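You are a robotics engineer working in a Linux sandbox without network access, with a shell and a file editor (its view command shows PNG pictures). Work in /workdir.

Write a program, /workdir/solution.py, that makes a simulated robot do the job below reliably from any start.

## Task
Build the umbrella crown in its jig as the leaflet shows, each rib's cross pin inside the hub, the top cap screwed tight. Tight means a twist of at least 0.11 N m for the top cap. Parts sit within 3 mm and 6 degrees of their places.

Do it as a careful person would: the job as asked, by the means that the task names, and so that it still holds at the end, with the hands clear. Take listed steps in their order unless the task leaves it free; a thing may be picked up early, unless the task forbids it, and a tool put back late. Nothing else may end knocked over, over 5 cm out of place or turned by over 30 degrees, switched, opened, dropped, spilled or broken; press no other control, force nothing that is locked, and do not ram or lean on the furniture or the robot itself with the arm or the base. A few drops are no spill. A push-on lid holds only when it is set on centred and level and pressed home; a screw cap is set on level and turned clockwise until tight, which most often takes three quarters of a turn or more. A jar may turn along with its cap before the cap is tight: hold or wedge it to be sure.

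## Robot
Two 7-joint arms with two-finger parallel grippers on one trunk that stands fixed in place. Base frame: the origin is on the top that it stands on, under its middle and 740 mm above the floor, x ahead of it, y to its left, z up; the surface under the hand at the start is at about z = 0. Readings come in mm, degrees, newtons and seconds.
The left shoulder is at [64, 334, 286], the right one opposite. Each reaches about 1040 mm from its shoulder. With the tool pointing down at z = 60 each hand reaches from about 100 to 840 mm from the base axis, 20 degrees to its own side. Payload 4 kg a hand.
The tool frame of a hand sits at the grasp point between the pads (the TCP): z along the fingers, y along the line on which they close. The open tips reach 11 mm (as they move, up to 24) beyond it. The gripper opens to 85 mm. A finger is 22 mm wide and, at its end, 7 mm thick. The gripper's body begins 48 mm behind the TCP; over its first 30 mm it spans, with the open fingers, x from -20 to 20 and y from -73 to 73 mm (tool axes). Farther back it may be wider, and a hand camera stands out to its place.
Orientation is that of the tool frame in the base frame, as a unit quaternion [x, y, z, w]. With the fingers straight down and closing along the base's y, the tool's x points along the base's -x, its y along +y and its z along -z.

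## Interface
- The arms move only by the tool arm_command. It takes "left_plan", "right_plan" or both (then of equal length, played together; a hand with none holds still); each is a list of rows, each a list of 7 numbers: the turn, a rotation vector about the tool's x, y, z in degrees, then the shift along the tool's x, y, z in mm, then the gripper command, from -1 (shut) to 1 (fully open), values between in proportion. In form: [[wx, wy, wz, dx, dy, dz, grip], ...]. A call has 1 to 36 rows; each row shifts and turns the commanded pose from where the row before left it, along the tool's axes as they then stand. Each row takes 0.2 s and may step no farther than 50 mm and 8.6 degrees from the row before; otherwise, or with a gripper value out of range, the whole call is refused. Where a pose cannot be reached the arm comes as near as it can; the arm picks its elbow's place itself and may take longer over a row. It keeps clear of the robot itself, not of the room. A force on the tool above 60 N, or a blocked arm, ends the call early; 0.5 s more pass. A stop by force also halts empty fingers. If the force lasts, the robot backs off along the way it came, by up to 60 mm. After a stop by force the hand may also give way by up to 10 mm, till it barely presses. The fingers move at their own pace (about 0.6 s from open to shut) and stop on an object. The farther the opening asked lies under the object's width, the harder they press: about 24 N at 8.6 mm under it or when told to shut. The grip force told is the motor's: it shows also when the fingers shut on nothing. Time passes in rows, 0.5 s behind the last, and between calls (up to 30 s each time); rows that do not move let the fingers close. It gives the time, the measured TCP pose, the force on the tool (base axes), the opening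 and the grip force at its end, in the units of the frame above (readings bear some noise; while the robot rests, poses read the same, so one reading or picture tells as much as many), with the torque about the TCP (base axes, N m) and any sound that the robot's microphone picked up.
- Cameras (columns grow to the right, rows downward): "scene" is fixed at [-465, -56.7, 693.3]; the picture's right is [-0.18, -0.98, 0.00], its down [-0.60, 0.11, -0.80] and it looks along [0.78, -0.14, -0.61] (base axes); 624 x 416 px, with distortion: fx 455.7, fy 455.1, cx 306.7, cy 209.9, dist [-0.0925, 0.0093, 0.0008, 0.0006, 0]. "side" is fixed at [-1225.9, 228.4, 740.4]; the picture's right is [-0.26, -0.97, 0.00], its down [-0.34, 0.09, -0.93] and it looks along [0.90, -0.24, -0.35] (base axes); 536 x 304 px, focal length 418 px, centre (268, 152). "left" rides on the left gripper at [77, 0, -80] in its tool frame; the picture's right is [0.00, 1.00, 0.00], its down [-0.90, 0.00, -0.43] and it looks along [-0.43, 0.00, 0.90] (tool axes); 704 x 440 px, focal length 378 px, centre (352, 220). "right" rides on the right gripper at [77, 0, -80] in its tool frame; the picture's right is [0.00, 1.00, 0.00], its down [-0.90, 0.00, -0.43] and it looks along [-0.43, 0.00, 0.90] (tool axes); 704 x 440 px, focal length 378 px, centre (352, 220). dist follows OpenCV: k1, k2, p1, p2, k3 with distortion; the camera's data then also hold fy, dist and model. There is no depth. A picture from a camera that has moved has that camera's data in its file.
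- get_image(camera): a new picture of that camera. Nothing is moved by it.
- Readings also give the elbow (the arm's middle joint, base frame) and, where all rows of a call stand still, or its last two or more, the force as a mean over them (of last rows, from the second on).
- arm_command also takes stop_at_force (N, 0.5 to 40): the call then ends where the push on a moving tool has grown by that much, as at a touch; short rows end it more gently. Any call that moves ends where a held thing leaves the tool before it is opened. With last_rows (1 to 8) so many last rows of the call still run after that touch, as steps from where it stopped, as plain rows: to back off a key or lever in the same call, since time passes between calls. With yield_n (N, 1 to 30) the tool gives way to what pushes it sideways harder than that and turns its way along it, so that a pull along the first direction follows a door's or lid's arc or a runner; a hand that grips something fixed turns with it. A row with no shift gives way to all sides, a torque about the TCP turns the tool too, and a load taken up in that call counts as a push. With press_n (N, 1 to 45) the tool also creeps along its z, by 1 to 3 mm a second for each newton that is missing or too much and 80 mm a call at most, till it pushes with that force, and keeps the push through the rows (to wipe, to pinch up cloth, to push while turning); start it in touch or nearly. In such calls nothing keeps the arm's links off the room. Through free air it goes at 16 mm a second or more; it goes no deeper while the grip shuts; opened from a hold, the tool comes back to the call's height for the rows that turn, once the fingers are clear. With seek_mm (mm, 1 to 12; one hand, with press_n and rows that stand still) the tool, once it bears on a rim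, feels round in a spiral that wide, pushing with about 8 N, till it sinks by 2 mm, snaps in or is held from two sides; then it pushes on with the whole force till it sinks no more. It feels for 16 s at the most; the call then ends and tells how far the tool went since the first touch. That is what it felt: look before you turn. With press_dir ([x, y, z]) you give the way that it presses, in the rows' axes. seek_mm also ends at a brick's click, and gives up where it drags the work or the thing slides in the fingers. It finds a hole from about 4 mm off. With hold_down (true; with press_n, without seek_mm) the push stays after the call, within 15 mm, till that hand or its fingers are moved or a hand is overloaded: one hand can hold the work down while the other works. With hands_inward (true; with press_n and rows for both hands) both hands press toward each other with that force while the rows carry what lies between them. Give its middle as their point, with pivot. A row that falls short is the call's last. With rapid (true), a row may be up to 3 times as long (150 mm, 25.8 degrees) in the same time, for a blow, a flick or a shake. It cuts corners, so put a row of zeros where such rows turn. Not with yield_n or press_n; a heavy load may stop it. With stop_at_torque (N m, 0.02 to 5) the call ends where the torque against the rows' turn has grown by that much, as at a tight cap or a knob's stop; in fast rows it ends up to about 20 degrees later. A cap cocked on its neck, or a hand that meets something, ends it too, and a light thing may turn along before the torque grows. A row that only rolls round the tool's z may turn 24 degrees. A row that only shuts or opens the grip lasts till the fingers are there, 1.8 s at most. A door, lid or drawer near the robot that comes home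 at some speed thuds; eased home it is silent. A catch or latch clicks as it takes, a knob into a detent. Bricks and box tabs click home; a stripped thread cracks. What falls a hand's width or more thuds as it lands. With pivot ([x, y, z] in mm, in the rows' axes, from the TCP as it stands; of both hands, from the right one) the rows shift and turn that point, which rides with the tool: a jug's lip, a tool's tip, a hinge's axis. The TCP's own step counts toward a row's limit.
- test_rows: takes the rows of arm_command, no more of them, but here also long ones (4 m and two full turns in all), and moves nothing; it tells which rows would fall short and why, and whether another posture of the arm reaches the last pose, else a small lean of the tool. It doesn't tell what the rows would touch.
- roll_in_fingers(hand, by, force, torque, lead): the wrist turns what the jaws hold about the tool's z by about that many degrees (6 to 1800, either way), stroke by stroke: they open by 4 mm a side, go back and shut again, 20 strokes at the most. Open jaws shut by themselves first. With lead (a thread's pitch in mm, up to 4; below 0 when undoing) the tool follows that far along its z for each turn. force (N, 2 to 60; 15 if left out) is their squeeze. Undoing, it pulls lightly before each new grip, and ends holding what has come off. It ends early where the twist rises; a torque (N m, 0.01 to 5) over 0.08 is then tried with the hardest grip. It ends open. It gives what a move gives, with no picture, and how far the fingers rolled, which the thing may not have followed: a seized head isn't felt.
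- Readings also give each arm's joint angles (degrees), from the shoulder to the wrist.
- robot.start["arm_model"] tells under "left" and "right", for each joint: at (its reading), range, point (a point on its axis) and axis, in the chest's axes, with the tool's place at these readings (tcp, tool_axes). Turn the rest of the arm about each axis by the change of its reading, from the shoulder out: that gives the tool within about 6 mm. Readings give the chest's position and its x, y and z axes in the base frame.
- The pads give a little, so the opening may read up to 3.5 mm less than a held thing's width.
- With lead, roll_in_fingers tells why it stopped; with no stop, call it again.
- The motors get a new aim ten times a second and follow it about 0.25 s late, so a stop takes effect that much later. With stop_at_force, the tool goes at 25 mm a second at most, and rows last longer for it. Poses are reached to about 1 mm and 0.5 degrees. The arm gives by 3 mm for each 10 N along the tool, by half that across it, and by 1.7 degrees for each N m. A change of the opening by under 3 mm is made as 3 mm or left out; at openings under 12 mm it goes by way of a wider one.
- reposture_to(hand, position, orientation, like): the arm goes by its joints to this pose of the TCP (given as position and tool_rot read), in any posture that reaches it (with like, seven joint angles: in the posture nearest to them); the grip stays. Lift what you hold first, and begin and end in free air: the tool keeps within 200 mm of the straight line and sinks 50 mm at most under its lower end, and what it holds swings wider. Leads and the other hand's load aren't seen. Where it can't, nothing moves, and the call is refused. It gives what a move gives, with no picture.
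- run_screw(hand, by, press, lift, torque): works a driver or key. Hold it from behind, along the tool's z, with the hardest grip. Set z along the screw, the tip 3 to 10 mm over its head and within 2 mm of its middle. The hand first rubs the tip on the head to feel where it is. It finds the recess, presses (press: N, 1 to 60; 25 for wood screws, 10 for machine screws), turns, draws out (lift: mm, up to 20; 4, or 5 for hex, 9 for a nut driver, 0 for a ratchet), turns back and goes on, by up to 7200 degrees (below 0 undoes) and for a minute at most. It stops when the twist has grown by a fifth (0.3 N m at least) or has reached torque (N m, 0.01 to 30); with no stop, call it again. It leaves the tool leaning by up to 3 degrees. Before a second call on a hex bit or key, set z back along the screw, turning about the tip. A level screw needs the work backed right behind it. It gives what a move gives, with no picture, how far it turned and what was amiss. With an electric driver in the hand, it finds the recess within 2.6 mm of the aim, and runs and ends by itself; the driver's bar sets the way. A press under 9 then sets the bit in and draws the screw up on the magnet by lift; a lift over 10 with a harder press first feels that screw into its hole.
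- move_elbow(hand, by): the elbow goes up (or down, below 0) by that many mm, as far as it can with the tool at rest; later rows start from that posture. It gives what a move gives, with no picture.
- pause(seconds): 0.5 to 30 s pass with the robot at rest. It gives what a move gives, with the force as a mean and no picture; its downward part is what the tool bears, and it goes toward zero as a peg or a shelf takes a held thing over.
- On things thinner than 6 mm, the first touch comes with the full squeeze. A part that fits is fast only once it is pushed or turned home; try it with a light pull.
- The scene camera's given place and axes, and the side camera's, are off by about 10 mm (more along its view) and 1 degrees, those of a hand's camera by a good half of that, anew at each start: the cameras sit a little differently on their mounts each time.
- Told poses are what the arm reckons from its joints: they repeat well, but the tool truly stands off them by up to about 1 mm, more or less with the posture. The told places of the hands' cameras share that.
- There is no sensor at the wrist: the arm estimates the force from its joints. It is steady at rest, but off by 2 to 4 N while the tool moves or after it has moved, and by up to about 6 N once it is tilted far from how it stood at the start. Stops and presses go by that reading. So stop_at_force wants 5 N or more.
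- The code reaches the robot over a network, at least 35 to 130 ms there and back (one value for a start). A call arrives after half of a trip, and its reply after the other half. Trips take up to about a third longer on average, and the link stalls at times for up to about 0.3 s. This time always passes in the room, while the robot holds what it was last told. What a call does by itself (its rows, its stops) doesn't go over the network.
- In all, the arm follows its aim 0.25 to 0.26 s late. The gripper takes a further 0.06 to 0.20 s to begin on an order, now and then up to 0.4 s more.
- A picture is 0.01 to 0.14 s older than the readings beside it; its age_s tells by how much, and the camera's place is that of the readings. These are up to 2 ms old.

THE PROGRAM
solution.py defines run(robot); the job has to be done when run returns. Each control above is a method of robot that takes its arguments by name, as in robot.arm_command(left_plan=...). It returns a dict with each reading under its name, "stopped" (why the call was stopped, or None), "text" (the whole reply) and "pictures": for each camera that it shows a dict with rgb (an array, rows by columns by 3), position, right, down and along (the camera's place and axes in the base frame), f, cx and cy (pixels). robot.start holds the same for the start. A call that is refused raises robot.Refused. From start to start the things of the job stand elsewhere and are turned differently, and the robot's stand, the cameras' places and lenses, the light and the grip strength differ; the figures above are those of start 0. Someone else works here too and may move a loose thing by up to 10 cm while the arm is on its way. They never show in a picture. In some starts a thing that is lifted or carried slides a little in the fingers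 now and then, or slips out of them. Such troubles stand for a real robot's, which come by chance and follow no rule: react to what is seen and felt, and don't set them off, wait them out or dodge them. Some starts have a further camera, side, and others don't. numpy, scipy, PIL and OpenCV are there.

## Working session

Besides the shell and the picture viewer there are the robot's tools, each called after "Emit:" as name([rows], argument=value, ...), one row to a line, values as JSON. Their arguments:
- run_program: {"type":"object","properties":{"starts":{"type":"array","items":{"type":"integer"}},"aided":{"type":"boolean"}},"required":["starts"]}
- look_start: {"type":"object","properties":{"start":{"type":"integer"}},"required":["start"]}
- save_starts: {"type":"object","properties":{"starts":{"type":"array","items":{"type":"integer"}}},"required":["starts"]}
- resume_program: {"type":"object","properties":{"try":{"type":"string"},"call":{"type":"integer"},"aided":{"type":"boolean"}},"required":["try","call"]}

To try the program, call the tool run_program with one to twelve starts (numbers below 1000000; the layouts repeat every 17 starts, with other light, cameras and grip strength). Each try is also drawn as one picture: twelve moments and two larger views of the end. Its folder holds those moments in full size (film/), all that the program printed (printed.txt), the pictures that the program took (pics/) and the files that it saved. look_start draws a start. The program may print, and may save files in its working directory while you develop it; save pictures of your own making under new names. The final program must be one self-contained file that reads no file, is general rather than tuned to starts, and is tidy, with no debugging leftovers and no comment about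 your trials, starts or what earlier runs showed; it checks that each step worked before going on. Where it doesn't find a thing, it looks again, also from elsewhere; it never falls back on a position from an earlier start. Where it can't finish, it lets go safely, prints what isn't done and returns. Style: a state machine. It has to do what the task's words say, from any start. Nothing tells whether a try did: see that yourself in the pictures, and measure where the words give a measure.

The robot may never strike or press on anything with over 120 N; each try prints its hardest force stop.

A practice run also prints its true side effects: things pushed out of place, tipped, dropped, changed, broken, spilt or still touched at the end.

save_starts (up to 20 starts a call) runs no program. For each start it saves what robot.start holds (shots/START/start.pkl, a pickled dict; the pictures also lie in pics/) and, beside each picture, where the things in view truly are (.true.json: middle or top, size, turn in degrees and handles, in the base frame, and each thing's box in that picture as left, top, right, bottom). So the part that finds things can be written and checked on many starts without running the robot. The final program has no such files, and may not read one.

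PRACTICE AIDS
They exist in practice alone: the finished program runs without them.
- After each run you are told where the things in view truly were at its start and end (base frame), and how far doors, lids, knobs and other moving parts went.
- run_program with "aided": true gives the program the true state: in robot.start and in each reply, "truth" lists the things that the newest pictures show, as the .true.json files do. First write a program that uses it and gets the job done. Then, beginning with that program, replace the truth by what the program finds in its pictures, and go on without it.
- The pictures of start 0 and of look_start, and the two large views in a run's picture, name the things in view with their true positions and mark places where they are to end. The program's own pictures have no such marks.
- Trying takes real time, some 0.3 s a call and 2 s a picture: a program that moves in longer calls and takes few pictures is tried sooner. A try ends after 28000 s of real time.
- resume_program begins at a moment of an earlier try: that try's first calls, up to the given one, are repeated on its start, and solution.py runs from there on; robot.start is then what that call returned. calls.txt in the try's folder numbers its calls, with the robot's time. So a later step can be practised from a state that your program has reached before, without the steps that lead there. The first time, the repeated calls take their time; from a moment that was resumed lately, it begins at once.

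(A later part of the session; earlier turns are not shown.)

```bash
cd /workdir && cat src/d_find.py
```

```text
# ---------------------------------------------------------------- finding things on the bench


def tinted(tints, colour):
    """How well tints lie in a colour's ranges of brightness, redness and blueness (0 to 1)."""
    low, high = np.array(colour, np.float32).T
    outside = np.maximum(low - tints, tints - high) / np.float32([0.3, 0.08, 0.1])
    return np.clip(0.5 - outside.max(-1), 0, 1)


WOOD = (-0.8, 0.6), (-0.1, 0.15), (-0.2, 0.12)
BLUE = (-1.0, 0.3), (-1.2, -0.34), (0.3, 1.2)
BLACK = (-4, -0.42), (-0.5, -0.06), (0.06, 0.6)
STEEL = (-0.6, 1.5), (-0.36, -0.1), (0.11, 0.45)
CREAM = (-0.3, 1.2), (-0.35, -0.09), (-0.2, 0.11)
BRASS = (-0.7, 1.5), (-0.3, 0.4), (-2.5, -0.28)
RED = (-1.2, 0.4), (0.27, 1.5), (-0.1, 0.6)
GREY = (-4, 1.5), (-0.43, -0.08), (0.08, 0.55)


class Chart:
    """A square lattice on a level."""

    def __init__(self, middle, half, cell, z):
        line = np.arange(-half, half + 0.1, cell)
        self.cell = cell
        self.points = np.stack(np.meshgrid(middle[0] + line, middle[1] + line, [z], indexing="ij"),
                               -1)[:, :, 0].astype(np.float32)

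    def read(self, view):
        """The tints that a view shows on the lattice, and where it shows them."""
        pixels = view.project(self.points).astype(np.float32)
        ahead = view.camera.local(self.points)[..., 2] > 0.4 * norm(self.points - view.camera.p)
        tints, clear = (cv2.remap(image, pixels, None, cv2.INTER_LINEAR)
                        for image in (view.tints, view.clear))
        return tints, clear * ahead.astype(np.float32)

    def mean(self, image, region, reach, yaw=0.0):
        """The image's mean over a region, a test of x and y, set on each cell and turned by yaw."""
        line = np.arange(-(reach // self.cell), reach // self.cell + 1) * self.cell
        x, y, _ = np.moveaxis(np.dstack(np.meshgrid(line, line, [0], indexing="ij")) @ turn_z(yaw), -1, 0)
        weights = region(x, y).astype(np.float32)
        return cv2.filter2D(image, -1, weights / weights.sum(), borderType=cv2.BORDER_CONSTANT)

    def overview(self, views, colour):
        """The share of the views that show each cell in a colour, and the best that any shows."""
        shown = [(tinted(tints, colour) * seen, seen) for tints, seen in map(self.read, views)]
        hits, seen = np.moveaxis(np.array(shown), 1, 0)
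        return hits.sum(0) / (seen.sum(0) + 0.1), hits.max(0), seen.max(0)


def find_jig(views):
    """The rough place of the blue disc, or None."""
    chart = Chart([300, 0], 800, 5, Jig.FLOOR)
    blue = chart.overview(views, BLUE)[0]
    score = (chart.mean(blue, lambda x, y: np.hypot(x, y) < Jig.RADIUS, 115)
             - chart.mean(blue, lambda x, y: np.abs(np.hypot(x, y) - 128) < 12, 140))
    return upright(chart.points.reshape(-1, 3)[score.argmax()] * [1, 1, 0]) if score.max() > 0.3 else None


def find_leaflet(views, jig):
    """The pose of the middle of the leaflet's lower edge, x pointing behind it, or None."""
    chart = Chart(jig.p, 600, 5, 0)
    _, wood, seen = chart.overview(views, WOOD)
    bench = np.maximum(wood, np.float32(norm(chart.points - jig.p) < Jig.RADIUS + 10))
    bench = cv2.morphologyEx(bench, cv2.MORPH_OPEN, np.ones((3, 3)))
    offsets, best = chart.points - jig.p, (0.0, None)
    for yaw in range(0, 360, 3):
        sheet = chart.mean(seen * (1 - bench), lambda x, y: (abs(x - 20) < 20) & (abs(y) < 210), 220, yaw)
        front = chart.mean(bench, lambda x, y: (abs(x + 12) < 12) & (abs(y) < 210), 220, yaw)
        sides = chart.mean(bench, lambda x, y: (abs(x - 20) < 20) & (abs(abs(y) - 235) < 25), 270, yaw)
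        score = sheet * front * sides * (offsets @ heading(yaw) > 100) * (norm(offsets) < 400)
        if score.max() > best[0]:
            best = score.max(), upright(chart.points.reshape(-1, 3)[score.argmax()], yaw)
    return best[1] if best[0] > 0.2 else None


class Walls:
    """The sides of the bare bench top, but for those that are open toward a free point of the room."""

    def __init__(self, views, jig, shoulders, free):
        chart = Chart(jig.p, 900, 10, 0)
        share, best, _ = chart.overview(views, WOOD)
        wood = cv2.morphologyEx(np.uint8(best > 0.8), cv2.MORPH_OPEN, np.ones((5, 5)))
        _, labels, sizes, _ = cv2.connectedComponentsWithStats(wood)
        large = 1 + np.flatnonzero(sizes[1:, cv2.CC_STAT_AREA] > 0.15 * wood.sum())
        inside = [chart.points[np.isin(labels, large)]] + [p + ring(100, 0, pitch=40)[0] for p in shoulders]
        sides = ConvexHull(np.vstack(inside)[:, :2]).equations
        self.sides = sides[sides[:, :2] @ free[:2] + sides[:, 2] < 0]
        self.bare = chart.points[cv2.erode(np.uint8(share > 0.6), np.ones((7, 7))) > 0]

    def distance(self, points):
        return -(points[:, :2] @ self.sides[:, :2].T + self.sides[:, 2]).max(1)


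class Kind:
    """What a sort of part looks like: its shape, colour and size, and how it repeats when turned.

    A rod has a half length. level is the height at which the part is laid out, and a two-sided
    part is the same when it is turned over.
    """

    def __init__(self, name, shape, colour, radius, height, period=None, length=0.0, level=0.0,
                 two_sided=False):
        self.name, self.shape, self.colour = name, shape, colour
        self.radius, self.height, self.length = radius, height, length
        self.period, self.level = period, level
        self.bulk = RIB_BULK if shape is RIB else shape
        self.middle = height / 2 * UP
        self.sides = [Pose(), Pose(height * UP, turn([180, 0, 0]))][:1 + two_sided]

    def axis(self, pose):
        """The direction of the long axis of a rib, or of the axis of another part."""
        return pose.R[:, 0 if self.shape is RIB else 2]

    def span(self, pose):
        """The heights of the lowest and the highest point."""
        heights = pose.apply(self.shape.points)[:, 2]
        return heights.min(), heights.max()

    @cached_property
    def facets(self):
        return ConvexHull(self.shape.points - self.middle).equations

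    def at_rest(self, pose, floor):
        """The pose into which the part would topple from this one on a floor."""
        normals = self.facets[:, :3] @ pose.R.T
        down = normals[np.argmin(-self.facets[:, 3] / np.maximum(-normals[:, 2], 0.01) ** 0.3
                                 + 99 * (normals[:, 2] > -0.75))]
        pose = pose.spun(pose.apply(self.middle), unit(np.cross(down, -UP)) * angle_between(down, -UP))
        return pose.shifted((floor - self.span(pose)[0]) * UP)

    def blobs(self, view, chart, tints, seen):
        """Strength and rough pose of each patch of this colour and size on a view's chart."""
        match = tinted(tints, self.colour) * seen
        ground = np.maximum(tinted(tints, WOOD), tinted(tints, BLUE) * (self.colour != BLUE))
        clutter = np.maximum(match, 0.7 * (1 - ground) * seen)
        rim = self.radius + (5 if self.length else 8 + self.height / 3)
        core, reach = max(2, 0.85 * self.radius), self.length + rim + 4
        yaws = np.arange(0, 180, 5.0) if self.length else [0.0]

        def away(x, y):
            return np.hypot(np.maximum(abs(x) - self.length, 0), y)

        scores = np.array([chart.mean(match, lambda x, y: away(x, y) <= core, reach, yaw)
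                           - chart.mean(clutter, lambda x, y: abs(away(x, y) - rim) < 3, reach, yaw)
                           for yaw in yaws])
        score = scores.max(0)
        peaks = np.argwhere((score > 0.2) & (score == maximum_filter(score, 11)))
        z = self.level + (self.height if self.height < 7 else self.height / 2)
        return [(score[i, k], upright(view.on_level(view.project(chart.points[i, k]), z),
                                      yaws[scores[:, i, k].argmax()]).at_height(self.level))
                for i, k in peaks]

    def settle(self, view, rough, screen=None):
        """Fits the shape near a rough pose."""
        step = max(0.5, norm(rough.p - view.camera.p) / 300)
        if self.length:
            yaws, spans = [-2, 0, 2, 178, 180, 182], ((20, step), (3, step))
        else:
            yaws, spans = np.arange(0, self.period or 1, 5), ((6, step), (6, step))
        pose = best_match(view, self.shape, [rough @ upright([0, 0, 0], yaw) for yaw in yaws],
                          grid(*spans, (0, 1), axes=rough.R), screen)
        return fit([view], self.shape, pose, [3, 3, 0, 0, 0, 4 if self.period else 0],
                   screen=screen, reaches=(3, 2, 1.5))

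    def recognise(self, view, rough, screen=None):
        """Like settle, but without support where a part of the same colour fits better."""
        found = self.settle(view, rough, screen)
        rivals = [k for k in KINDS.values() if k.colour == self.colour == BLACK and k is not self]
        if any(k.settle(view, rough, screen).support > found.support for k in rivals):
            return found._replace(support=0.0)
        return found


KINDS = {kind.name: kind for kind in (
    Kind("stand", STAND, BLUE, 26, 6, period=90),
    Kind("shaft", SHAFT, STEEL, 4.8, 118, period=60, length=50),
    Kind("runner", RUNNER, BLACK, 12.75, 32),
    Kind("spring", SPRING, STEEL, 7.4, 20, two_sided=True),
    Kind("hub", HUB, CREAM, 17.9, 21, period=60),
    Kind("rib", RIB, STEEL, 1.8, 6, period=360, length=50, level=12, two_sided=True),
    Kind("plate", PLATE, BRASS, 17, 9),
    Kind("washer", WASHER, RED, 11, 6, two_sided=True),
    Kind("cap", CAP, BLACK, 14, 18))}

# A stray is a part that was not found by the way in which such parts are laid out.
Sighting = namedtuple("Sighting", "pose score stray", defaults=[False])


class Bench:
    """What is known of the bench: the things that stay, and where the loose ones were seen."""

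    def __init__(self, jig, leaflet, walls, shoulders):
        self.jig, self.leaflet, self.walls = jig, leaflet, walls
        self.fixtures = [(jig, JIG), (Pose(), MAST)] + [(Pose(p * FLAT), ARM_BASE) for p in shoulders]
        self.fixtures += [(leaflet, LEAFLET)] if leaflet else []
        self.seen = {name: [] for name in KINDS}
        self.loose = {name: 6 if name == "rib" else 1 for name in KINDS}
        self.built, self.rest, self.shaft_waits = [], [], True

    def likely(self, name):
        """The best sightings of a kind, as many as there are loose parts of it."""
        return [s for s in self.seen[name] if s.score > 0.04][:self.loose[name]]

    def floor(self, point):
        return Jig.FLOOR if norm((point - self.jig.p)[:2]) < Jig.RADIUS else 0.0

    def screen(self, points, eye, grown=0.5):
        """Which points the fixtures hide from the eye."""
        return np.any([solid.hides(pose.local(points), pose.local(eye), grown)
                       for pose, solid in self.fixtures], 0)

    def sight(self, views, names, middle=None, half=560):
        """Where the views show each of the named kinds, the likeliest place first."""
        middle = self.jig.p if middle is None else middle
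        found = {name: [] for name in names}
        for view in views:
            centre = middle if half < 300 else view.on_level(view.centre + [0, 40], 0)
            chart = Chart(centre, min(half, 0.9 * view.camera.p[2]), 2.0, 10)
            tints, seen = chart.read(view)
            for name in names:
                kind = KINDS[name]
                blobs = [(strength, pose) for strength, pose in kind.blobs(view, chart, tints, seen)
                         if norm(pose.p - middle) < half
                         and not self.screen(pose.p[None] + 0.5 * kind.height * UP, view.camera.p, 4)[0]]
                for strength, pose in sorted(blobs, key=lambda b: -b[0])[:8 if kind.length else 3]:
                    match = kind.recognise(view, pose, self.screen)
                    if match.support > 0.45 and match.count > 25:
                        nearness = 300 / max(200, norm(match.pose.p - view.camera.p))
                        found[name].append(Sighting(match.pose, nearness * strength * match.support ** 3))
        return {name: merged(sightings) for name, sightings in found.items()}

    def update(self, views, middle=None, half=560):
        """Takes in new views; what they should have shown again and do not becomes doubtful."""
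        def in_view(point):
            return ((middle is None or norm(point - middle) < half)
                    and any(view.sees(point[None], 40)[0] and not self.screen(point[None], view.camera.p, 8)[0]
                            for view in views))

        strays = [s.pose.apply(KINDS[name].bulk.points) for name in KINDS for s in self.seen[name] if s.stray]
        names = [name for name in KINDS if name != "shaft" and self.loose[name] > sum(s.stray for s in self.seen[name])]
        fresh = self.sight(views, names, middle, half)
        if self.shaft_waits:
            fresh["shaft"] = [s._replace(pose=shaft_in(s.pose, views[-1])) for s in fresh["stand"]]
        for name, sightings in fresh.items():
            sightings[:] = [s for s in sightings if all(norm((points - s.pose.p)[:, :2]).min() > 12 for points in strays)]
            old = [s._replace(score=s.score * (0.2 if in_view(s.pose.p) and not s.stray else 1))
                   for s in self.seen[name] if s.stray or all(norm(s.pose.p - new.pose.p) > 16 for new in sightings)]
            self.seen[name] = merged(sightings + old)
        return fresh

    def take(self, name, place):
        """Notes that a hand has taken a part."""
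        if name == "rib" and place[2] > 8 and not self.floor(place):
            self.rest += [place] + [s.pose.p for s in self.likely(name) if not s.stray]
        self.forget(name, place)
        self.loose[name] -= 1
        self.seen[name], self.shaft_waits = self.likely(name), False

    def bare(self):
        """Places on the open bench, away from all things and from the ribs' rest."""
        rest = np.array(self.rest + [s.pose.p for s in self.likely("rib")] + [self.jig.p]) * FLAT
        return [p for p in self.walls.bare[(self.walls.bare[:, :2] // 10 % 3 == 0).all(1)]
                if norm(rest - p).min() > 95 and self.clearance([Pose(p)], np.array([[0, 0, 45, 45.0]])) >= 0]

    def lookouts(self, first, shoulders):
        """Places from which the whole bench in reach is seen, beginning at one."""
        places = [first]
        for p in sorted([self.jig.p, *self.walls.bare], key=lambda p: norm(p - first) * (p is not self.jig.p or norm(p - first) > 230)):
            if norm(np.array(places) - p).min() > (60 if p is self.jig.p else 200) and norm((shoulders - p)[:, :2]).min() < 700:
                places.append(p)
        return places

    def add_stray(self, name, pose):
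        self.seen[name].insert(0, Sighting(pose, 10.0, True))

    def forget(self, name, place):
        self.seen[name] = [s for s in self.seen[name] if norm(s.pose.p - place) > 12]

    def things(self):
        """Name, pose and shape of each loose thing."""
        return [(name, s.pose, KINDS[name].bulk) for name in KINDS for s in self.likely(name)]

    def obstacles(self, but=None):
        """The solids that a hand has to keep off, but for the part at the place but."""
        return (self.fixtures + self.built + [(self.jig, DISC), (Pose(), self.walls)]
                + [(pose, shape) for name, pose, shape in self.things()
                   if but is None or name == "stand" or norm(pose.p - but) > 12])

    def known_bodies(self):
        """Convex bodies that span all the things whose place is known."""
        solids = self.fixtures + self.built + [thing[1:] for thing in self.things()]
        solids += [(self.leaflet, LEAFLET_FOOT)] if self.leaflet else []
        rim = self.jig.apply(ring(Jig.RADIUS, 0, pitch=12)[0])
        return ([body for pose, shape in solids for body in shape.bodies(pose)]
                + [np.array([a, b, a + Jig.FLOOR * UP, b + Jig.FLOOR * UP]) for a, b in zip(rim, np.roll(rim, 1, 0))])

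    def clearance(self, tools, balls, but=None):
        """The least distance from the obstacles of balls that ride on a tool at these poses."""
        centres = np.concatenate([tool.apply(balls[:, :3]) for tool in tools])
        radii = np.tile(balls[:, 3], len(tools))
        floor = (centres[:, 2] - radii)[radii > 10].min(initial=99)
        return min(floor, *[(solid.distance(pose.local(centres)) - radii).min()
                            for pose, solid in self.obstacles(but)])


def shaft_in(stand, view):
    """The shaft's pose in its stand: its flats lie along one pair of the stand's sides."""
    return best_match(view, SHAFT, [stand @ upright([0, 0, 6], yaw) for yaw in (0, 30)], np.zeros((1, 3)))


def in_hand(view, shape, tool, held, exact):
    """The pose of a part in the hand as a view shows it, and whether it has slid there."""
    expected, axes = tool @ held, tool.R
    near = fit([view], shape, expected, [1.5, 1.5, 0, 0, 1 if shape is SHAFT else 0, 0], axes)
    pad = tool.apply(12 * UP)
    poses = [expected.spun(pad, angle * axes[:, 1]) for angle in range(-16, 17, 2)]
    start = best_match(view, shape, poses, grid((7, 0.7), (0, 1), (10, 1), axes=axes))
    far = fit([view], shape, start, [2, 1.5, 2, 0, 4, 0], axes)
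    slid = abs((near.pose.p - expected.p) @ axes[:, 0]) > 1.6 or far.support > near.support + 0.2
    log("INHAND", *[((tool.inverse() @ f.pose).p - held.p, round(turn_of(axes.T @ f.pose.R @ held.R.T)[1], 1), round(f.support, 2)) for f in (near, far)], slid)
    return tool.inverse() @ (far if slid or not exact else near).pose, slid


def merged(sightings):
    """Joins the sightings of one place; the best of them gives the pose."""
    groups = []
    for sighting in sorted(sightings, key=lambda s: -s.score):
        near = [i for i, group in enumerate(groups) if norm(group.pose.p - sighting.pose.p) < 16]
        if near:
            groups[near[0]] = groups[near[0]]._replace(score=groups[near[0]].score + 0.3 * sighting.score)
        else:
            groups.append(sighting)
    return sorted(groups, key=lambda s: -s.score)


# ---------------------------------------------------------------- finding a part however it lies


def unlike_disc(view, jig):
    """0 at the pixels that look like the jig's disc round them, whose sheen is nearly grey; else 1."""
    disc = view.covered([jig.apply(ring(Jig.RADIUS, Jig.FLOOR, pitch=12)[0])]) > 0
    if not disc.any():
        return 1
    signs = np.dstack([view.tints[..., 0] / 3, view.tints[..., 2] - view.tints[..., 1]])
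    ground = np.where(disc[..., None], signs, np.median(signs[disc], 0))[::8, ::8]
    ground = cv2.resize(median_filter(ground, (11, 11, 1)), disc.shape[::-1])
    return np.where(disc, np.clip((norm(signs - ground) - 0.06) / 0.06, 0, 1), 1)


class Space:
    """How likely each cell of a block of space holds something of a kind's colour, by all views."""

    HALF, CELL, TOP = 160.0, 2.0, 146.0

    def __init__(self, views, kind, bench, middle):
        line = np.arange(-self.HALF, self.HALF + 0.1, self.CELL)
        self.points = np.stack(np.meshgrid(middle[0] + line, middle[1] + line, np.arange(1, self.TOP, self.CELL),
                                           indexing="ij"), -1).astype(np.float32)
        colour = GREY if kind.colour in (STEEL, BLACK) else kind.colour
        mend = cv2.getStructuringElement(cv2.MORPH_ELLIPSE, (1, 1) if kind.length else (13, 13))
        known, self.masks, votes, voters = bench.known_bodies(), [], 0, 0.7
        for view in views:
            free = view.clear * (1 - cv2.dilate(view.covered(known), np.ones((5, 5))))
            hit = cv2.morphologyEx(tinted(view.tints, colour) * unlike_disc(view, bench.jig), cv2.MORPH_CLOSE, mend)
            self.masks.append((view, hit, free))
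            image = np.dstack([free * (2.5 * hit - 1.5), free]).astype(np.float32)
            seen = view.sample(view.project(self.points), np.pad(image[1:-1, 1:-1], ((1, 1), (1, 1), (0, 0))))
            votes, voters = votes + seen[..., 0], voters + seen[..., 1]
        self.filled = np.maximum(votes / voters, 0)

    def at(self, points):
        return map_coordinates(self.filled, np.moveaxis((points - self.points[0, 0, 0]) / self.CELL, -1, 0), order=1)

    def agreement(self, shape, pose):
        """How well the shape's outline and the patches of the colour cover each other (0 to 1)."""
        both, either = 0, 200
        for view, hit, free in self.masks:
            inside = view.covered(shape.bodies(pose))
            both += (inside * hit * free).sum()
            either += (np.maximum(inside, hit * cv2.dilate(inside, np.ones((11, 11)))) * free).sum()
        return both / either

    def lumps(self, radius, jig):
        """Frames in the middles of the fullest lone places about that large: low, or in the jig."""
        size = int(1.4 * radius / self.CELL) | 1
        mean = uniform_filter(self.filled, size, mode="constant")
        score = mean - uniform_filter(mean, (3 * size, 3 * size, 1), mode="constant")
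        score *= (self.points[..., 2] < 36) | (norm(self.points[..., :2] - jig.p[:2]) < Jig.RADIUS)
        found, least = [], max(0.1, 0.4 * score.max())
        while len(found) < 4 and score.max() > least:
            found.append(Pose(self.points.reshape(-1, 3)[score.argmax()]))
            score[(np.abs(self.points - found[-1].p) < [2 * radius, 2 * radius, 40]).all(-1)] = 0
        return found

    def rods(self, radius):
        """Frames in the middles of the likeliest thin rods as long as a rib, x along them."""
        cloud, weights = self.points[self.filled > 0.4], self.filled[self.filled > 0.4]
        found, chance = [], np.random.default_rng(0)
        while len(cloud) > 30 and len(found) < 6:
            a, b = cloud[chance.integers(len(cloud), size=(2, 4000))]
            keep = (norm(b - a) > 25) & (norm(b - a) < 115)
            if not keep.any():
                break
            middles, ways = (a + b)[keep] / 2, unit(b - a)[keep]
            sides = unit(np.cross(UP + [1e-3, 0, 0], ways))
            lines = middles[:, None] + np.arange(-104, 105, 2.0)[:, None] * ways[:, None]
            beside = np.minimum(*[self.at(lines + sign * (radius + 5) * sides[:, None]) for sign in (1, -1)])
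            score = uniform_filter(np.maximum(self.at(lines) - beside, 0), (1, 57), mode="constant")
            i, k = np.unravel_index(score.argmax(), score.shape)
            if score[i, k] < 0.15:
                break
            frame = Pose(lines[i, k], np.stack([ways[i], sides[i], np.cross(ways[i], sides[i])], 1))
            for _ in range(3):
                local = frame.local(cloud)
                near = (np.abs(local) < [60, radius + 2.5, 3 * radius + 5]).all(1)
                if near.sum() > 8:
                    (dy, dz), (y, z) = np.polyfit(local[near, 0], local[near, 1:], 1, w=weights[near])
                    frame = frame @ Pose([0, y, z], turn(np.degrees([0, -dz, dy])))
            found.append(frame)
            cloud, weights = cloud[~near], weights[~near]
        return found


def attitudes(kind):
    """The ways in which a part may be turned in the frame of a lump or a rod."""
    if kind.length:
        rolls = [turn([0, 90, 0]) @ turn_z(30)] if kind.name == "shaft" else [np.eye(3), turn([90, 0, 0])]
        return [turn_z(end + yaw) @ turn([0, pitch, 0]) @ roll
                for end, yaw, pitch, roll in product((0, 180), (-1.2, 0, 1.2), (-3, 0, 3), rolls)]
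    tilts = [(0, 360), (20, 45), (42, 30), (64, 20), (85, 15)]
    tilts += [(180 - tilt, step) for tilt, step in tilts[:-1] if len(kind.sides) == 1]
    return [turn_z(yaw) @ turn([0, tilt, 0]) @ turn_z(spin) for tilt, step in tilts for yaw in range(0, 360, step)
            for spin in range(0, kind.period if kind.period and step == 360 else 1, 15)]


Find = namedtuple("Find", "pose support agreement merit")


def locate(views, kind, bench, middle):
    """The places, unknown so far, at which several views show a part of a kind; the best first."""
    space, shape = Space(views, kind, bench, middle), kind.shape
    if shape is SPRING:
        views, shape = [view.painted(hit) for view, hit, _ in space.masks], Shape(Drum(7.3, 0, 20))

    def trials(poses, axes, spans, spread, bonus):
        matches = best_matches(views, shape, poses, grid(*spans, axes=axes), bench.screen)
        for way_up in (-1, 0, 1):
            for pose in [p for p in matches if round(p.R[2, 2]) == way_up][:2]:
                found = fit(views, shape, pose, spread, axes, bench.screen, (4, 3, 2, 1.5, 1.5))
                agreement = space.agreement(kind.shape, found.pose)
                sunk = max(0, -1.5 - kind.span(found.pose)[0])
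                merit = found.support + agreement + 0.2 * np.log(found.count + 1) - 0.1 * sunk + bonus
                yield Find(found.pose, found.support, agreement, merit)

    finds = []
    for seed in space.rods(kind.radius) if kind.length else space.lumps(kind.radius, bench.jig):
        poses = [seed @ Pose(-R @ kind.middle, R) for R in attitudes(kind)]
        spans = ((24, 1.5), (2, 1), (6, 2)) if kind.length else ((5, 1), (5, 1), (12, 2))
        options = list(trials(poses, seed.R, spans, [3, 3, 3, 0 if kind.length else 8, 8, 8], 0))
        for floor in {bench.floor(seed.p), kind.level}:
            options += trials([kind.at_rest(pose, floor) for pose in poses], turn_z(seed.yaw),
                              (*spans[:2], (0, 1)), [3, 3, 0, 0, 0, 8], 0.12)
        finds += sorted(options, key=lambda find: -find.merit)[:1]
    return sorted(finds, key=lambda find: -find.support - find.agreement)
```

```bash
cd /workdir && cat src/e_arm.py src/f_plan.py
```

```text
# ---------------------------------------------------------------- one arm


class Trouble(Exception):
    """A step did not go as it should."""


class NoWay(Trouble):
    """The arm cannot go the way that was asked for."""


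NO_LOAD = np.zeros((0, 4))


def floats(values):
    return [float(v) for v in values]


class Arm:
    """Commands, readings and kinematics of one arm."""

    UPPER_ARM, FOREARM, WRIST = 421.0, 314.0, 309.0

    def __init__(self, robot, hand):
        self.robot, self.hand, self.reply = robot, hand, robot.start
        model = robot.start["arm_model"][hand]
        chest = Pose(robot.start["chest position"], np.array(robot.start["chest axes"]).T)
        self.zero, self.limits = np.array(model["at"]), np.array(model["range"])
        self.pivots = chest.apply(model["point"])
        self.axes = unit(np.array(model["axis"]) @ chest.R.T)
        self.flange = chest @ Pose(model["tcp"], np.array(model["tool_axes"]).T)
        self.shoulder = vec(*self.pivots[0, :2], self.pivots[1, 2])
        self.aim, self.grip = self.pose, 1.0
        self.home = self.pose.p
        self.mount, self.jig, self.walls, self.parked = np.zeros(6), None, None, False
        self.load, self.load_gap = NO_LOAD, 0

    def read(self, name):
        return np.array(self.reply[f"{self.hand}_{name}"], float)

    @property
    def pose(self):
        return Pose(self.read("position"), Rotation.from_quat(self.read("tool_rot")).as_matrix())

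    @property
    def joints(self):
        return self.read("joint angles")

    @property
    def gap(self):
        return float(self.read("finger_gap"))

    def has_lost_load(self):
        return self.gap < 0.55 * self.load_gap - 0.1

    def forward(self, joints):
        """The tool's pose and the joints' places and axes at these joint angles."""
        link, places, axes = Pose(), [], []
        for pivot, axis, angle in zip(self.pivots, self.axes, joints - self.zero):
            places.append(link.apply(pivot))
            axes.append(link.R @ axis)
            R = turn(axis * angle)
            link = link @ Pose(pivot - R @ pivot, R)
        return link @ self.flange, np.array(places), np.array(axes)

    def base_angle(self, point):
        return np.sign(self.axes[0, 2]) * bearing(point - self.shoulder)

    def spans(self, pose, margin=10):
        """Whether the wrist's distance from the shoulder allows this pose."""
        return 243 + margin < norm(pose.p - self.WRIST * pose.R[:, 2] - self.shoulder) < 733 - margin

    def raised(self, pose, z):
        """The pose at another height, drawn in or out as far as the wrist's reach demands."""
        pose = pose.at_height(z)
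        wrist = pose.p - self.WRIST * pose.R[:, 2] - self.shoulder
        near, far = np.sqrt(np.maximum(vec(256, 720) ** 2 - wrist[2] ** 2, 0))
        out = wrist * FLAT
        return pose.shifted(unit(out) * np.clip(norm(out), near, far) - out)

    def guess(self, pose, swing):
        """Rough joint angles for a pose, with the third joint at swing."""
        wrist = pose.p - self.WRIST * pose.R[:, 2]
        far, upper, fore = norm(wrist - self.shoulder), self.UPPER_ARM, self.FOREARM
        bend = np.arccos(np.clip((far ** 2 - upper ** 2 - fore ** 2) / (2 * upper * fore), -1, 1))
        lift = np.degrees(np.arctan2(fore * np.sin(bend), upper + fore * np.cos(bend)))
        q = vec(self.base_angle(wrist) + 0.7 * swing, angle_between(wrist - self.shoulder, UP) - lift,
                swing, np.degrees(bend), 0, 0, 0)
        axes = self.forward(q)[2]
        q[4] = wrap(angle_about(axes[4], axes[5], np.cross(axes[4], pose.R[:, 2])), 180)
        for joint, axis in ((5, 2), (6, 0)):
            tool, _, axes = self.forward(q)
            q[joint] = angle_about(axes[joint], tool.R[:, axis], pose.R[:, axis])
        return q

    def inverse(self, pose, seed):
        """Joint angles for a pose near the seed, with the same third joint; or None."""
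        q = seed.copy()
        for _ in range(25):
            tool, places, axes = self.forward(q)
            error = np.r_[pose.p - tool.p, 300 * np.radians(turn_of(pose.R @ tool.R.T))]
            if np.abs(error).max() < 0.2:
                return wrap(q)
            slope = np.vstack([np.cross(axes, tool.p - places).T, 300 * axes.T])
            slope[:, 2] = 0
            step = np.degrees(slope.T @ np.linalg.solve(slope @ slope.T + 25 * np.eye(6), error))
            q += step * min(1, 25 / np.abs(step).max())
        return None

    def elbow_room(self, joints):
        """How much nearer to the walls the elbow might be."""
        if self.walls is None:
            return np.inf
        shoulder, elbow = self.walls.distance(np.array([self.shoulder, self.forward(joints)[1][3]]))
        return elbow - min(110, shoulder - 15)

    def within_limits(self, joints):
        """Whether joint angles keep off the joints' ends, and the elbow off the walls."""
        margin = vec(5, 3, 5, 1, 5, 2, 12)
        return (joints is not None and (joints > self.limits[:, 0] + margin).all()
                and (joints < self.limits[:, 1] - margin).all() and self.elbow_room(joints) > 0)

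    def posture(self, poses):
        """Joint angles for the first pose from which all the poses are in reach, or None."""
        if not all(self.spans(pose) for pose in poses):
            return None
        for swing in (0, 15, -15, 30, -30, 42, -42):
            joints = [self.inverse(poses[0], self.guess(poses[0], swing))]
            for pose in poses[1:]:
                if self.within_limits(joints[-1]):
                    joints.append(self.inverse(pose, joints[-1]))
            if self.within_limits(joints[-1]):
                return joints[0]
        return None

    def note(self, reply, aim):
        """Keeps a reply and the commanded pose; returns why the call stopped early, or None."""
        self.reply, why = reply, reply["stopped"]
        if why and "row's line" in why:
            way = unit(aim.p - self.aim.p)
            aim = aim.shifted(way * ((self.pose.p - aim.p) @ way))
        elif why:
            aim = self.pose
        self.aim = aim
        return why

    def rows(self, poses, step):
        """Rows that lead in straight lines through the poses."""
        rows, last = [], self.aim
        for pose in poses:
            spin, shift = turn_of(last.R.T @ pose.R), pose.p - last.p
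            n = int(max(1, np.ceil(norm(shift) / step), np.ceil(norm(spin) / 8)))
            rows += [floats([*spin / n, *(last.R @ turn(spin * i / n)).T @ shift / n, self.grip])
                     for i in range(n)]
            last = pose
        return rows

    def move(self, *poses, step=35, rest=0, **options):
        """Goes straight through the poses; returns why it stopped early, or None."""
        rows = self.rows(poses, step) + [[0, 0, 0, 0, 0, 0, self.grip]] * rest
        for i in range(0, len(rows), 36):
            reply = self.robot.arm_command(**{f"{self.hand}_plan": rows[i:i + 36]}, **options)
            if reply["stopped"]:
                break
        return self.note(reply, poses[-1] if poses else self.aim)

    def press(self, force, *poses, **options):
        """Presses straight down while it goes through the poses."""
        why = self.move(*poses, rest=2, press_n=force, press_dir=floats(-UP @ self.aim.R), **options)
        self.aim = self.pose if why else self.pose.shifted(-0.35 * force * UP)
        return why

    def screw(self, angle, torque):
        """Turns what lies between the fingers; returns how far, and whether the twist rose to the torque."""
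        reply = self.robot.roll_in_fingers(hand=self.hand, by=angle, force=15, torque=torque,
                                           lead=float(np.sign(angle)))
        why = self.note(reply, self.aim)
        self.aim = self.pose
        self.ask_gap(self.gap)
        if why and "twist" not in why:
            raise Trouble(f"turning stopped: {why}")
        return reply.get("fingers rolled", 0.0), bool(why)

    def ask_gap(self, gap):
        """Sets the opening that the next rows ask for."""
        self.grip = float(np.clip(gap / 42.5 - 1, -1, 1))

    def set_gap(self, gap):
        self.ask_gap(gap)
        return self.move(rest=2)

    def swing_to(self, pose, joints):
        """Goes by the joints to a pose; returns why it did not arrive, or None."""
        try:
            reply = self.robot.reposture_to(
                hand=self.hand, position=floats(pose.p), like=floats(joints),
                orientation=floats(Rotation.from_matrix(pose.R).as_quat()))
        except self.robot.Refused as refusal:
            raise NoWay(str(refusal)) from refusal
        self.parked = False
        return self.note(reply, pose)

    def look(self):
        picture = self.robot.get_image(camera=self.hand)["pictures"][self.hand]
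        return View(picture, self.hand, self.pose.p, self.gap, self.mount)


# ---------------------------------------------------------------- grips and plans


@lru_cache(maxsize=None)
def hand_balls(gap):
    """Balls (x, y, z, radius) that cover the hand at an opening, in tool axes."""
    tip, y = tip_reach(gap), gap / 2
    side = [(x, y + 3.5, tip - z, 4.5) for x in (-7, 0, 7) for z in (4.5, 12, 20, 28)]
    side += [(0, y + 9, tip - 11, 8), (0, y + 9, tip - 24, 8), (0, y + 15, tip - 42, 14),
             (0, 42 + 0.3 * y, -58, 19), (0, 26, -68, 21), (84, 22, -93, 18), (-42, 12, -83, 19)]
    middle = [(0, 0, -68, 20), (0, 0, -112, 46), (55, 0, -95, 18), (84, 0, -93, 18), (0, 0, -165, 48),
              (48, 0, -168, 35), (0, 0, -230, 50), (0, 0, -305, 60)]
    return np.array(side + [(x, -y, z, r) for x, y, z, r in side] + middle, float)


@lru_cache(maxsize=None)
def finger_points(gap):
    """Points just inside the fingers and the palm at an opening, in tool axes."""
    ys = [side * (gap / 2 + y) for side in (1, -1) for y in (2, 6)]
    return np.array([*product((-10, 0, 10), ys, tip_reach(gap) - np.arange(0.5, 30, 2.5)), (0, 0, -46)])


def backed(tool, distance):
    """A tool pose drawn back along the fingers."""
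    return tool.shifted(-distance * tool.R[:, 2])


def along(poses, pitch):
    """Poses a pitch apart on the straight lines through some that are all turned alike."""
    return poses[:1] + [Pose(p, b.R) for a, b in zip(poses, poses[1:])
                        for p in np.linspace(a.p, b.p, int(norm(b.p - a.p) / pitch) + 2)[1:]]


# Where the fingers close on a part, how wide it is there, and how far their tips may pass that point.
Hold = namedtuple("Hold", "place width bites cost", defaults=[0])
# A straight way for a hand, the opening on it, and the joint angles with which it begins.
Plan = namedtuple("Plan", "arm way opening cost width joints", defaults=[0, None, None])

TIP_HEIGHT, CRUISE_HEIGHT, RIB_RADIUS = 130.0, 138.0, 64.1
HANDOVER_COST = 80


class Step:
    """One part of the build: where it may be gripped, and where it ends in the jig.

    seat is the height of the part's foot in the crown, entry where it meets the crown on its way
    down, and end how far the hand takes it; it may bear that much (slack) higher.
    """

    def __init__(self, name, holds, seat, entry=TIP_HEIGHT, end=None, slack=2.0, sector=0):
        self.name, self.kind, self.holds, self.sector = name, KINDS[name], holds, sector
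        self.seat, self.entry, self.end, self.slack = seat, entry, end or seat, slack

    def goals(self, jig):
        """The poses in which the part is right in the jig."""
        if self.name == "rib":
            return [jig @ upright([0, 0, 0], 60 * self.sector) @ Pose([RIB_RADIUS, 0, self.seat])]
        return [jig @ upright([0, 0, self.seat], yaw) for yaw in range(0, 360, self.kind.period or 15)]

    def balls(self, pose):
        """Balls that outline the part at a pose."""
        points = self.kind.bulk.points
        points = points[::len(points) // 60 + 1]
        return np.c_[pose.apply(points), np.full(len(points), 2.0)]

    @staticmethod
    def skew(held):
        """How far the fingers point from straight down the part, given its pose in the hand."""
        return angle_between(held.R[:, 2], -UP)

    @staticmethod
    def stands(held, width):
        """Whether a hand that holds the part so can stand it on a level."""
        balls = hand_balls(width)
        return (held.local(balls[:, :3])[:, 2] - balls[:, 3] > np.where(balls[:, 3] > 10, 4, -5)).all()

    def grips(self, part, leans, floor):
        """Tool pose, opening, cost and width of each way to grip the part with level jaws."""
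        axis = self.kind.axis(part)
        lying = abs(axis[2]) < 0.97
        yaws = (bearing(axis) + vec(0, 180) if lying
                else part.yaw + np.arange(0, 360, 60 if self.name == "shaft" else 15))
        spares = (11, 7) if self.name == "rib" else (16, 8)
        for side, yaw, hold in product(self.kind.sides, yaws, self.holds):
            pose = part @ side
            square = angle_about(heading(yaw + 90), pose.R[:, 2], UP)
            bites = (6.5, 3) if lying and part.tilt > 3 else hold.bites
            for lean, bite in product({*leans, square if len(leans) > 1 and abs(square) < 50 else 0}, bites):
                R, anchor = tool_down(yaw, lean), pose.apply(hold.place)
                behind = np.clip(0.3 * bite / np.tan(np.radians(max(abs(lean), 1))), 2, 11)
                corner = (anchor - np.copysign(behind, lean) * heading(yaw)) * FLAT
                corner[2] = max(anchor[2] - bite, floor + 0.7)
                tool = Pose(corner - R @ vec(np.copysign(11, lean), 0, tip_reach(hold.width)), R)
                held = tool.inverse() @ pose
                if self.skew(held) > 91 and len(self.kind.sides) > 1:
                    continue
                if self.kind.shape.distance(held.local(finger_points(hold.width))).min() < 0:
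                    continue
                cost = abs(lean) / 6 + 5 * (bite != bites[0])
                if self.skew(held) < (40 if self.name == "shaft" else 5):
                    cost += hold.cost
                elif self.name != "shaft" and self.stands(held, hold.width):
                    cost += hold.cost + 12 + self.skew(held) / 8
                else:
                    cost += HANDOVER_COST + 20 - hold.cost + abs(lean) / 6
                for spare in spares:
                    yield tool, hold.width + spare, cost + 6 * (spare != spares[0]), hold.width

    def in_jaws(self, held, gap):
        """The part's pose in the hand once the jaws have shut on it and turned it square to them."""
        kind, jaws = self.kind, vec(0, 1, 0)
        axis = kind.axis(held)
        grip = held.apply(kind.middle) + axis * ((tip_reach(gap) * UP - held.apply(kind.middle)) @ axis)
        held = held.spun(grip, np.cross(axis, jaws) / norm(np.cross(axis, jaws)) * (angle_between(axis, jaws) - 90))
        if kind.length:
            axis, period = kind.axis(held), 180 if self.name == "rib" else 60
            edgewise = period / 2 * (gap > (4.7 if self.name == "rib" else 9.6))
            held = held.spun(grip, axis * wrap(angle_about(axis, held.R[:, 1], jaws) + edgewise, period))
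        return min((held.shifted(-grip * jaws) @ side for side in kind.sides), key=self.skew)


RIB_HOLDS = [Hold((x, 0, 3), 3.7, (4,), cost) for x, cost in ((-12, 0), (6, 8), (-32, 12), (26, 20))]
STEPS = [
    Step("shaft", [Hold((0, 0, 80), 9, (18, 4)), Hold((0, 0, 28), 9, (4,), 20)], 12, entry=34),
    Step("runner", [Hold((0, 0, 28), 25.6, (6, 1.5)), Hold((0, 0, 8), 17, (4,), 20)], 34, end=39),
    Step("spring", [Hold((0, 0, 15), 14.4, (8, 3))], 66),
    Step("hub", [Hold((0, 0, 15), 35.4, (6, 2)), Hold((0, 0, 5), 18, (4,), 20)], 87.3),
    *[Step("rib", RIB_HOLDS, 103, entry=113, slack=3, sector=sector) for sector in range(6)],
    Step("plate", [Hold((0, 0, 6), 16.8, (2.2,)), Hold((0, 0, 1.5), 33.6, (3,), 20)], 108.3),
    Step("washer", [Hold((0, 0, 3), 21.6, (2.1,))], 117.3),
    Step("cap", [Hold((0, 0, 10), 27.2, (6, 1))], 123.3, end=127.1)]


def best_plan(bench, options, but=None, least=1.5, allowed=None):
    """The best of the plans that has room and is in reach, with its joint angles; or None."""
    best = None
    for plan in sorted(options, key=lambda option: option.cost):
        if best and plan.cost >= best.cost:
            break
        if not all(map(plan.arm.spans, plan.way)):
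            continue
        room = bench.clearance(along(plan.way, 12), hand_balls(plan.opening), but)
        cost = plan.cost + 1.5 * max(0, 6 - room)
        if room < least or (best and cost >= best.cost) or (allowed and not allowed(plan)):
            continue
        joints = plan.arm.posture(plan.way)
        if joints is not None:
            cost += abs(joints[2]) / 8 + max(0, 35 - joints[3]) / 3 + max(0, abs(joints[6]) - 120) / 15
            cost += abs(joints[6] - plan.arm.joints[6]) / 50
            if not best or cost < best.cost:
                best = plan._replace(cost=cost, joints=joints)
    return best


def free_way(bench, arm, goal, joints, balls):
    """Where a swing by the joints to above the goal begins and ends, and the joints there; or None."""
    best = None
    for z in np.arange(160, 481, 25):
        first, last = (arm.raised(pose, z) if z > pose.p[2] else pose for pose in (arm.aim, goal))
        a, b = arm.inverse(first, arm.joints), arm.inverse(last, joints)
        if a is None or b is None:
            continue
        swing = np.linspace(a, b, int(np.abs(b - a)[:6].max() / 2 + abs(b - a)[6] / 12) + 2)
        room = 99
        if bench:
            room = min(bench.clearance([arm.forward(q)[0] for q in swing], balls), 15 + min(map(arm.elbow_room, swing)))
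        cost = z / 50 + max(0, 18 - room)
        if room > 1 and (not best or cost < best[0]):
            best = cost, (first, last, b)
        if room > 18:
            break


def plan_handover(bench, step, giver, held, taker, spots):
    """Plans for both hands by which the other one takes the part from above; or None."""
    own, pairs = hand_balls(round(giver.gap)), []
    for side in step.kind.sides:
        for tool, opening, cost, width in step.grips(Pose(), [0], -np.inf):
            tool, other = held @ side @ tool, hand_balls(opening)
            centres = np.array([pose.apply(other[:, :3]) for pose in along([backed(tool, 70), tool], 5)])
            room = (norm(centres[:, :, None] - own[:, :3]) - other[:, 3:] - own[:, 3]).min()
            if room > 1.5:
                pairs.append((cost - 3 * min(room, 12), tool, opening, width))
    middle, across = held.apply(step.kind.middle), unit(giver.shoulder - taker.shoulder)
    for _, tool, opening, width in sorted(pairs, key=lambda pair: pair[0])[:3]:
        apart = unit(tool.R[:, 2] - UP)
        level = turn(unit(np.cross(apart, across)) * angle_between(apart, across))
        for z, spot in product((170, 260), spots):
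            options = []
            for yaw, roll in product((0, -25, 25), range(0, 360, 30)):
                giving = Pose(spot + z * UP, turn_z(yaw) @ turn(roll * across) @ level) @ Pose(-middle)
                taking = giving @ tool
                if max(giving.R[2, 2], taking.R[2, 2]) < 0.1:
                    options.append([Plan(giver, [giving, backed(giving, 70)], round(giver.gap) + 16),
                                    Plan(taker, [backed(taking, 70), taking], opening, 0, width)])
            options = [[best_plan(bench, [plan], least=10) for plan in pair] for pair in options
                       if all(plan.arm.spans(pose) for plan in pair for pose in plan.way)]
            if any(map(all, options)):
                return min(filter(all, options), key=lambda pair: pair[0].cost + pair[1].cost)
    return None
```

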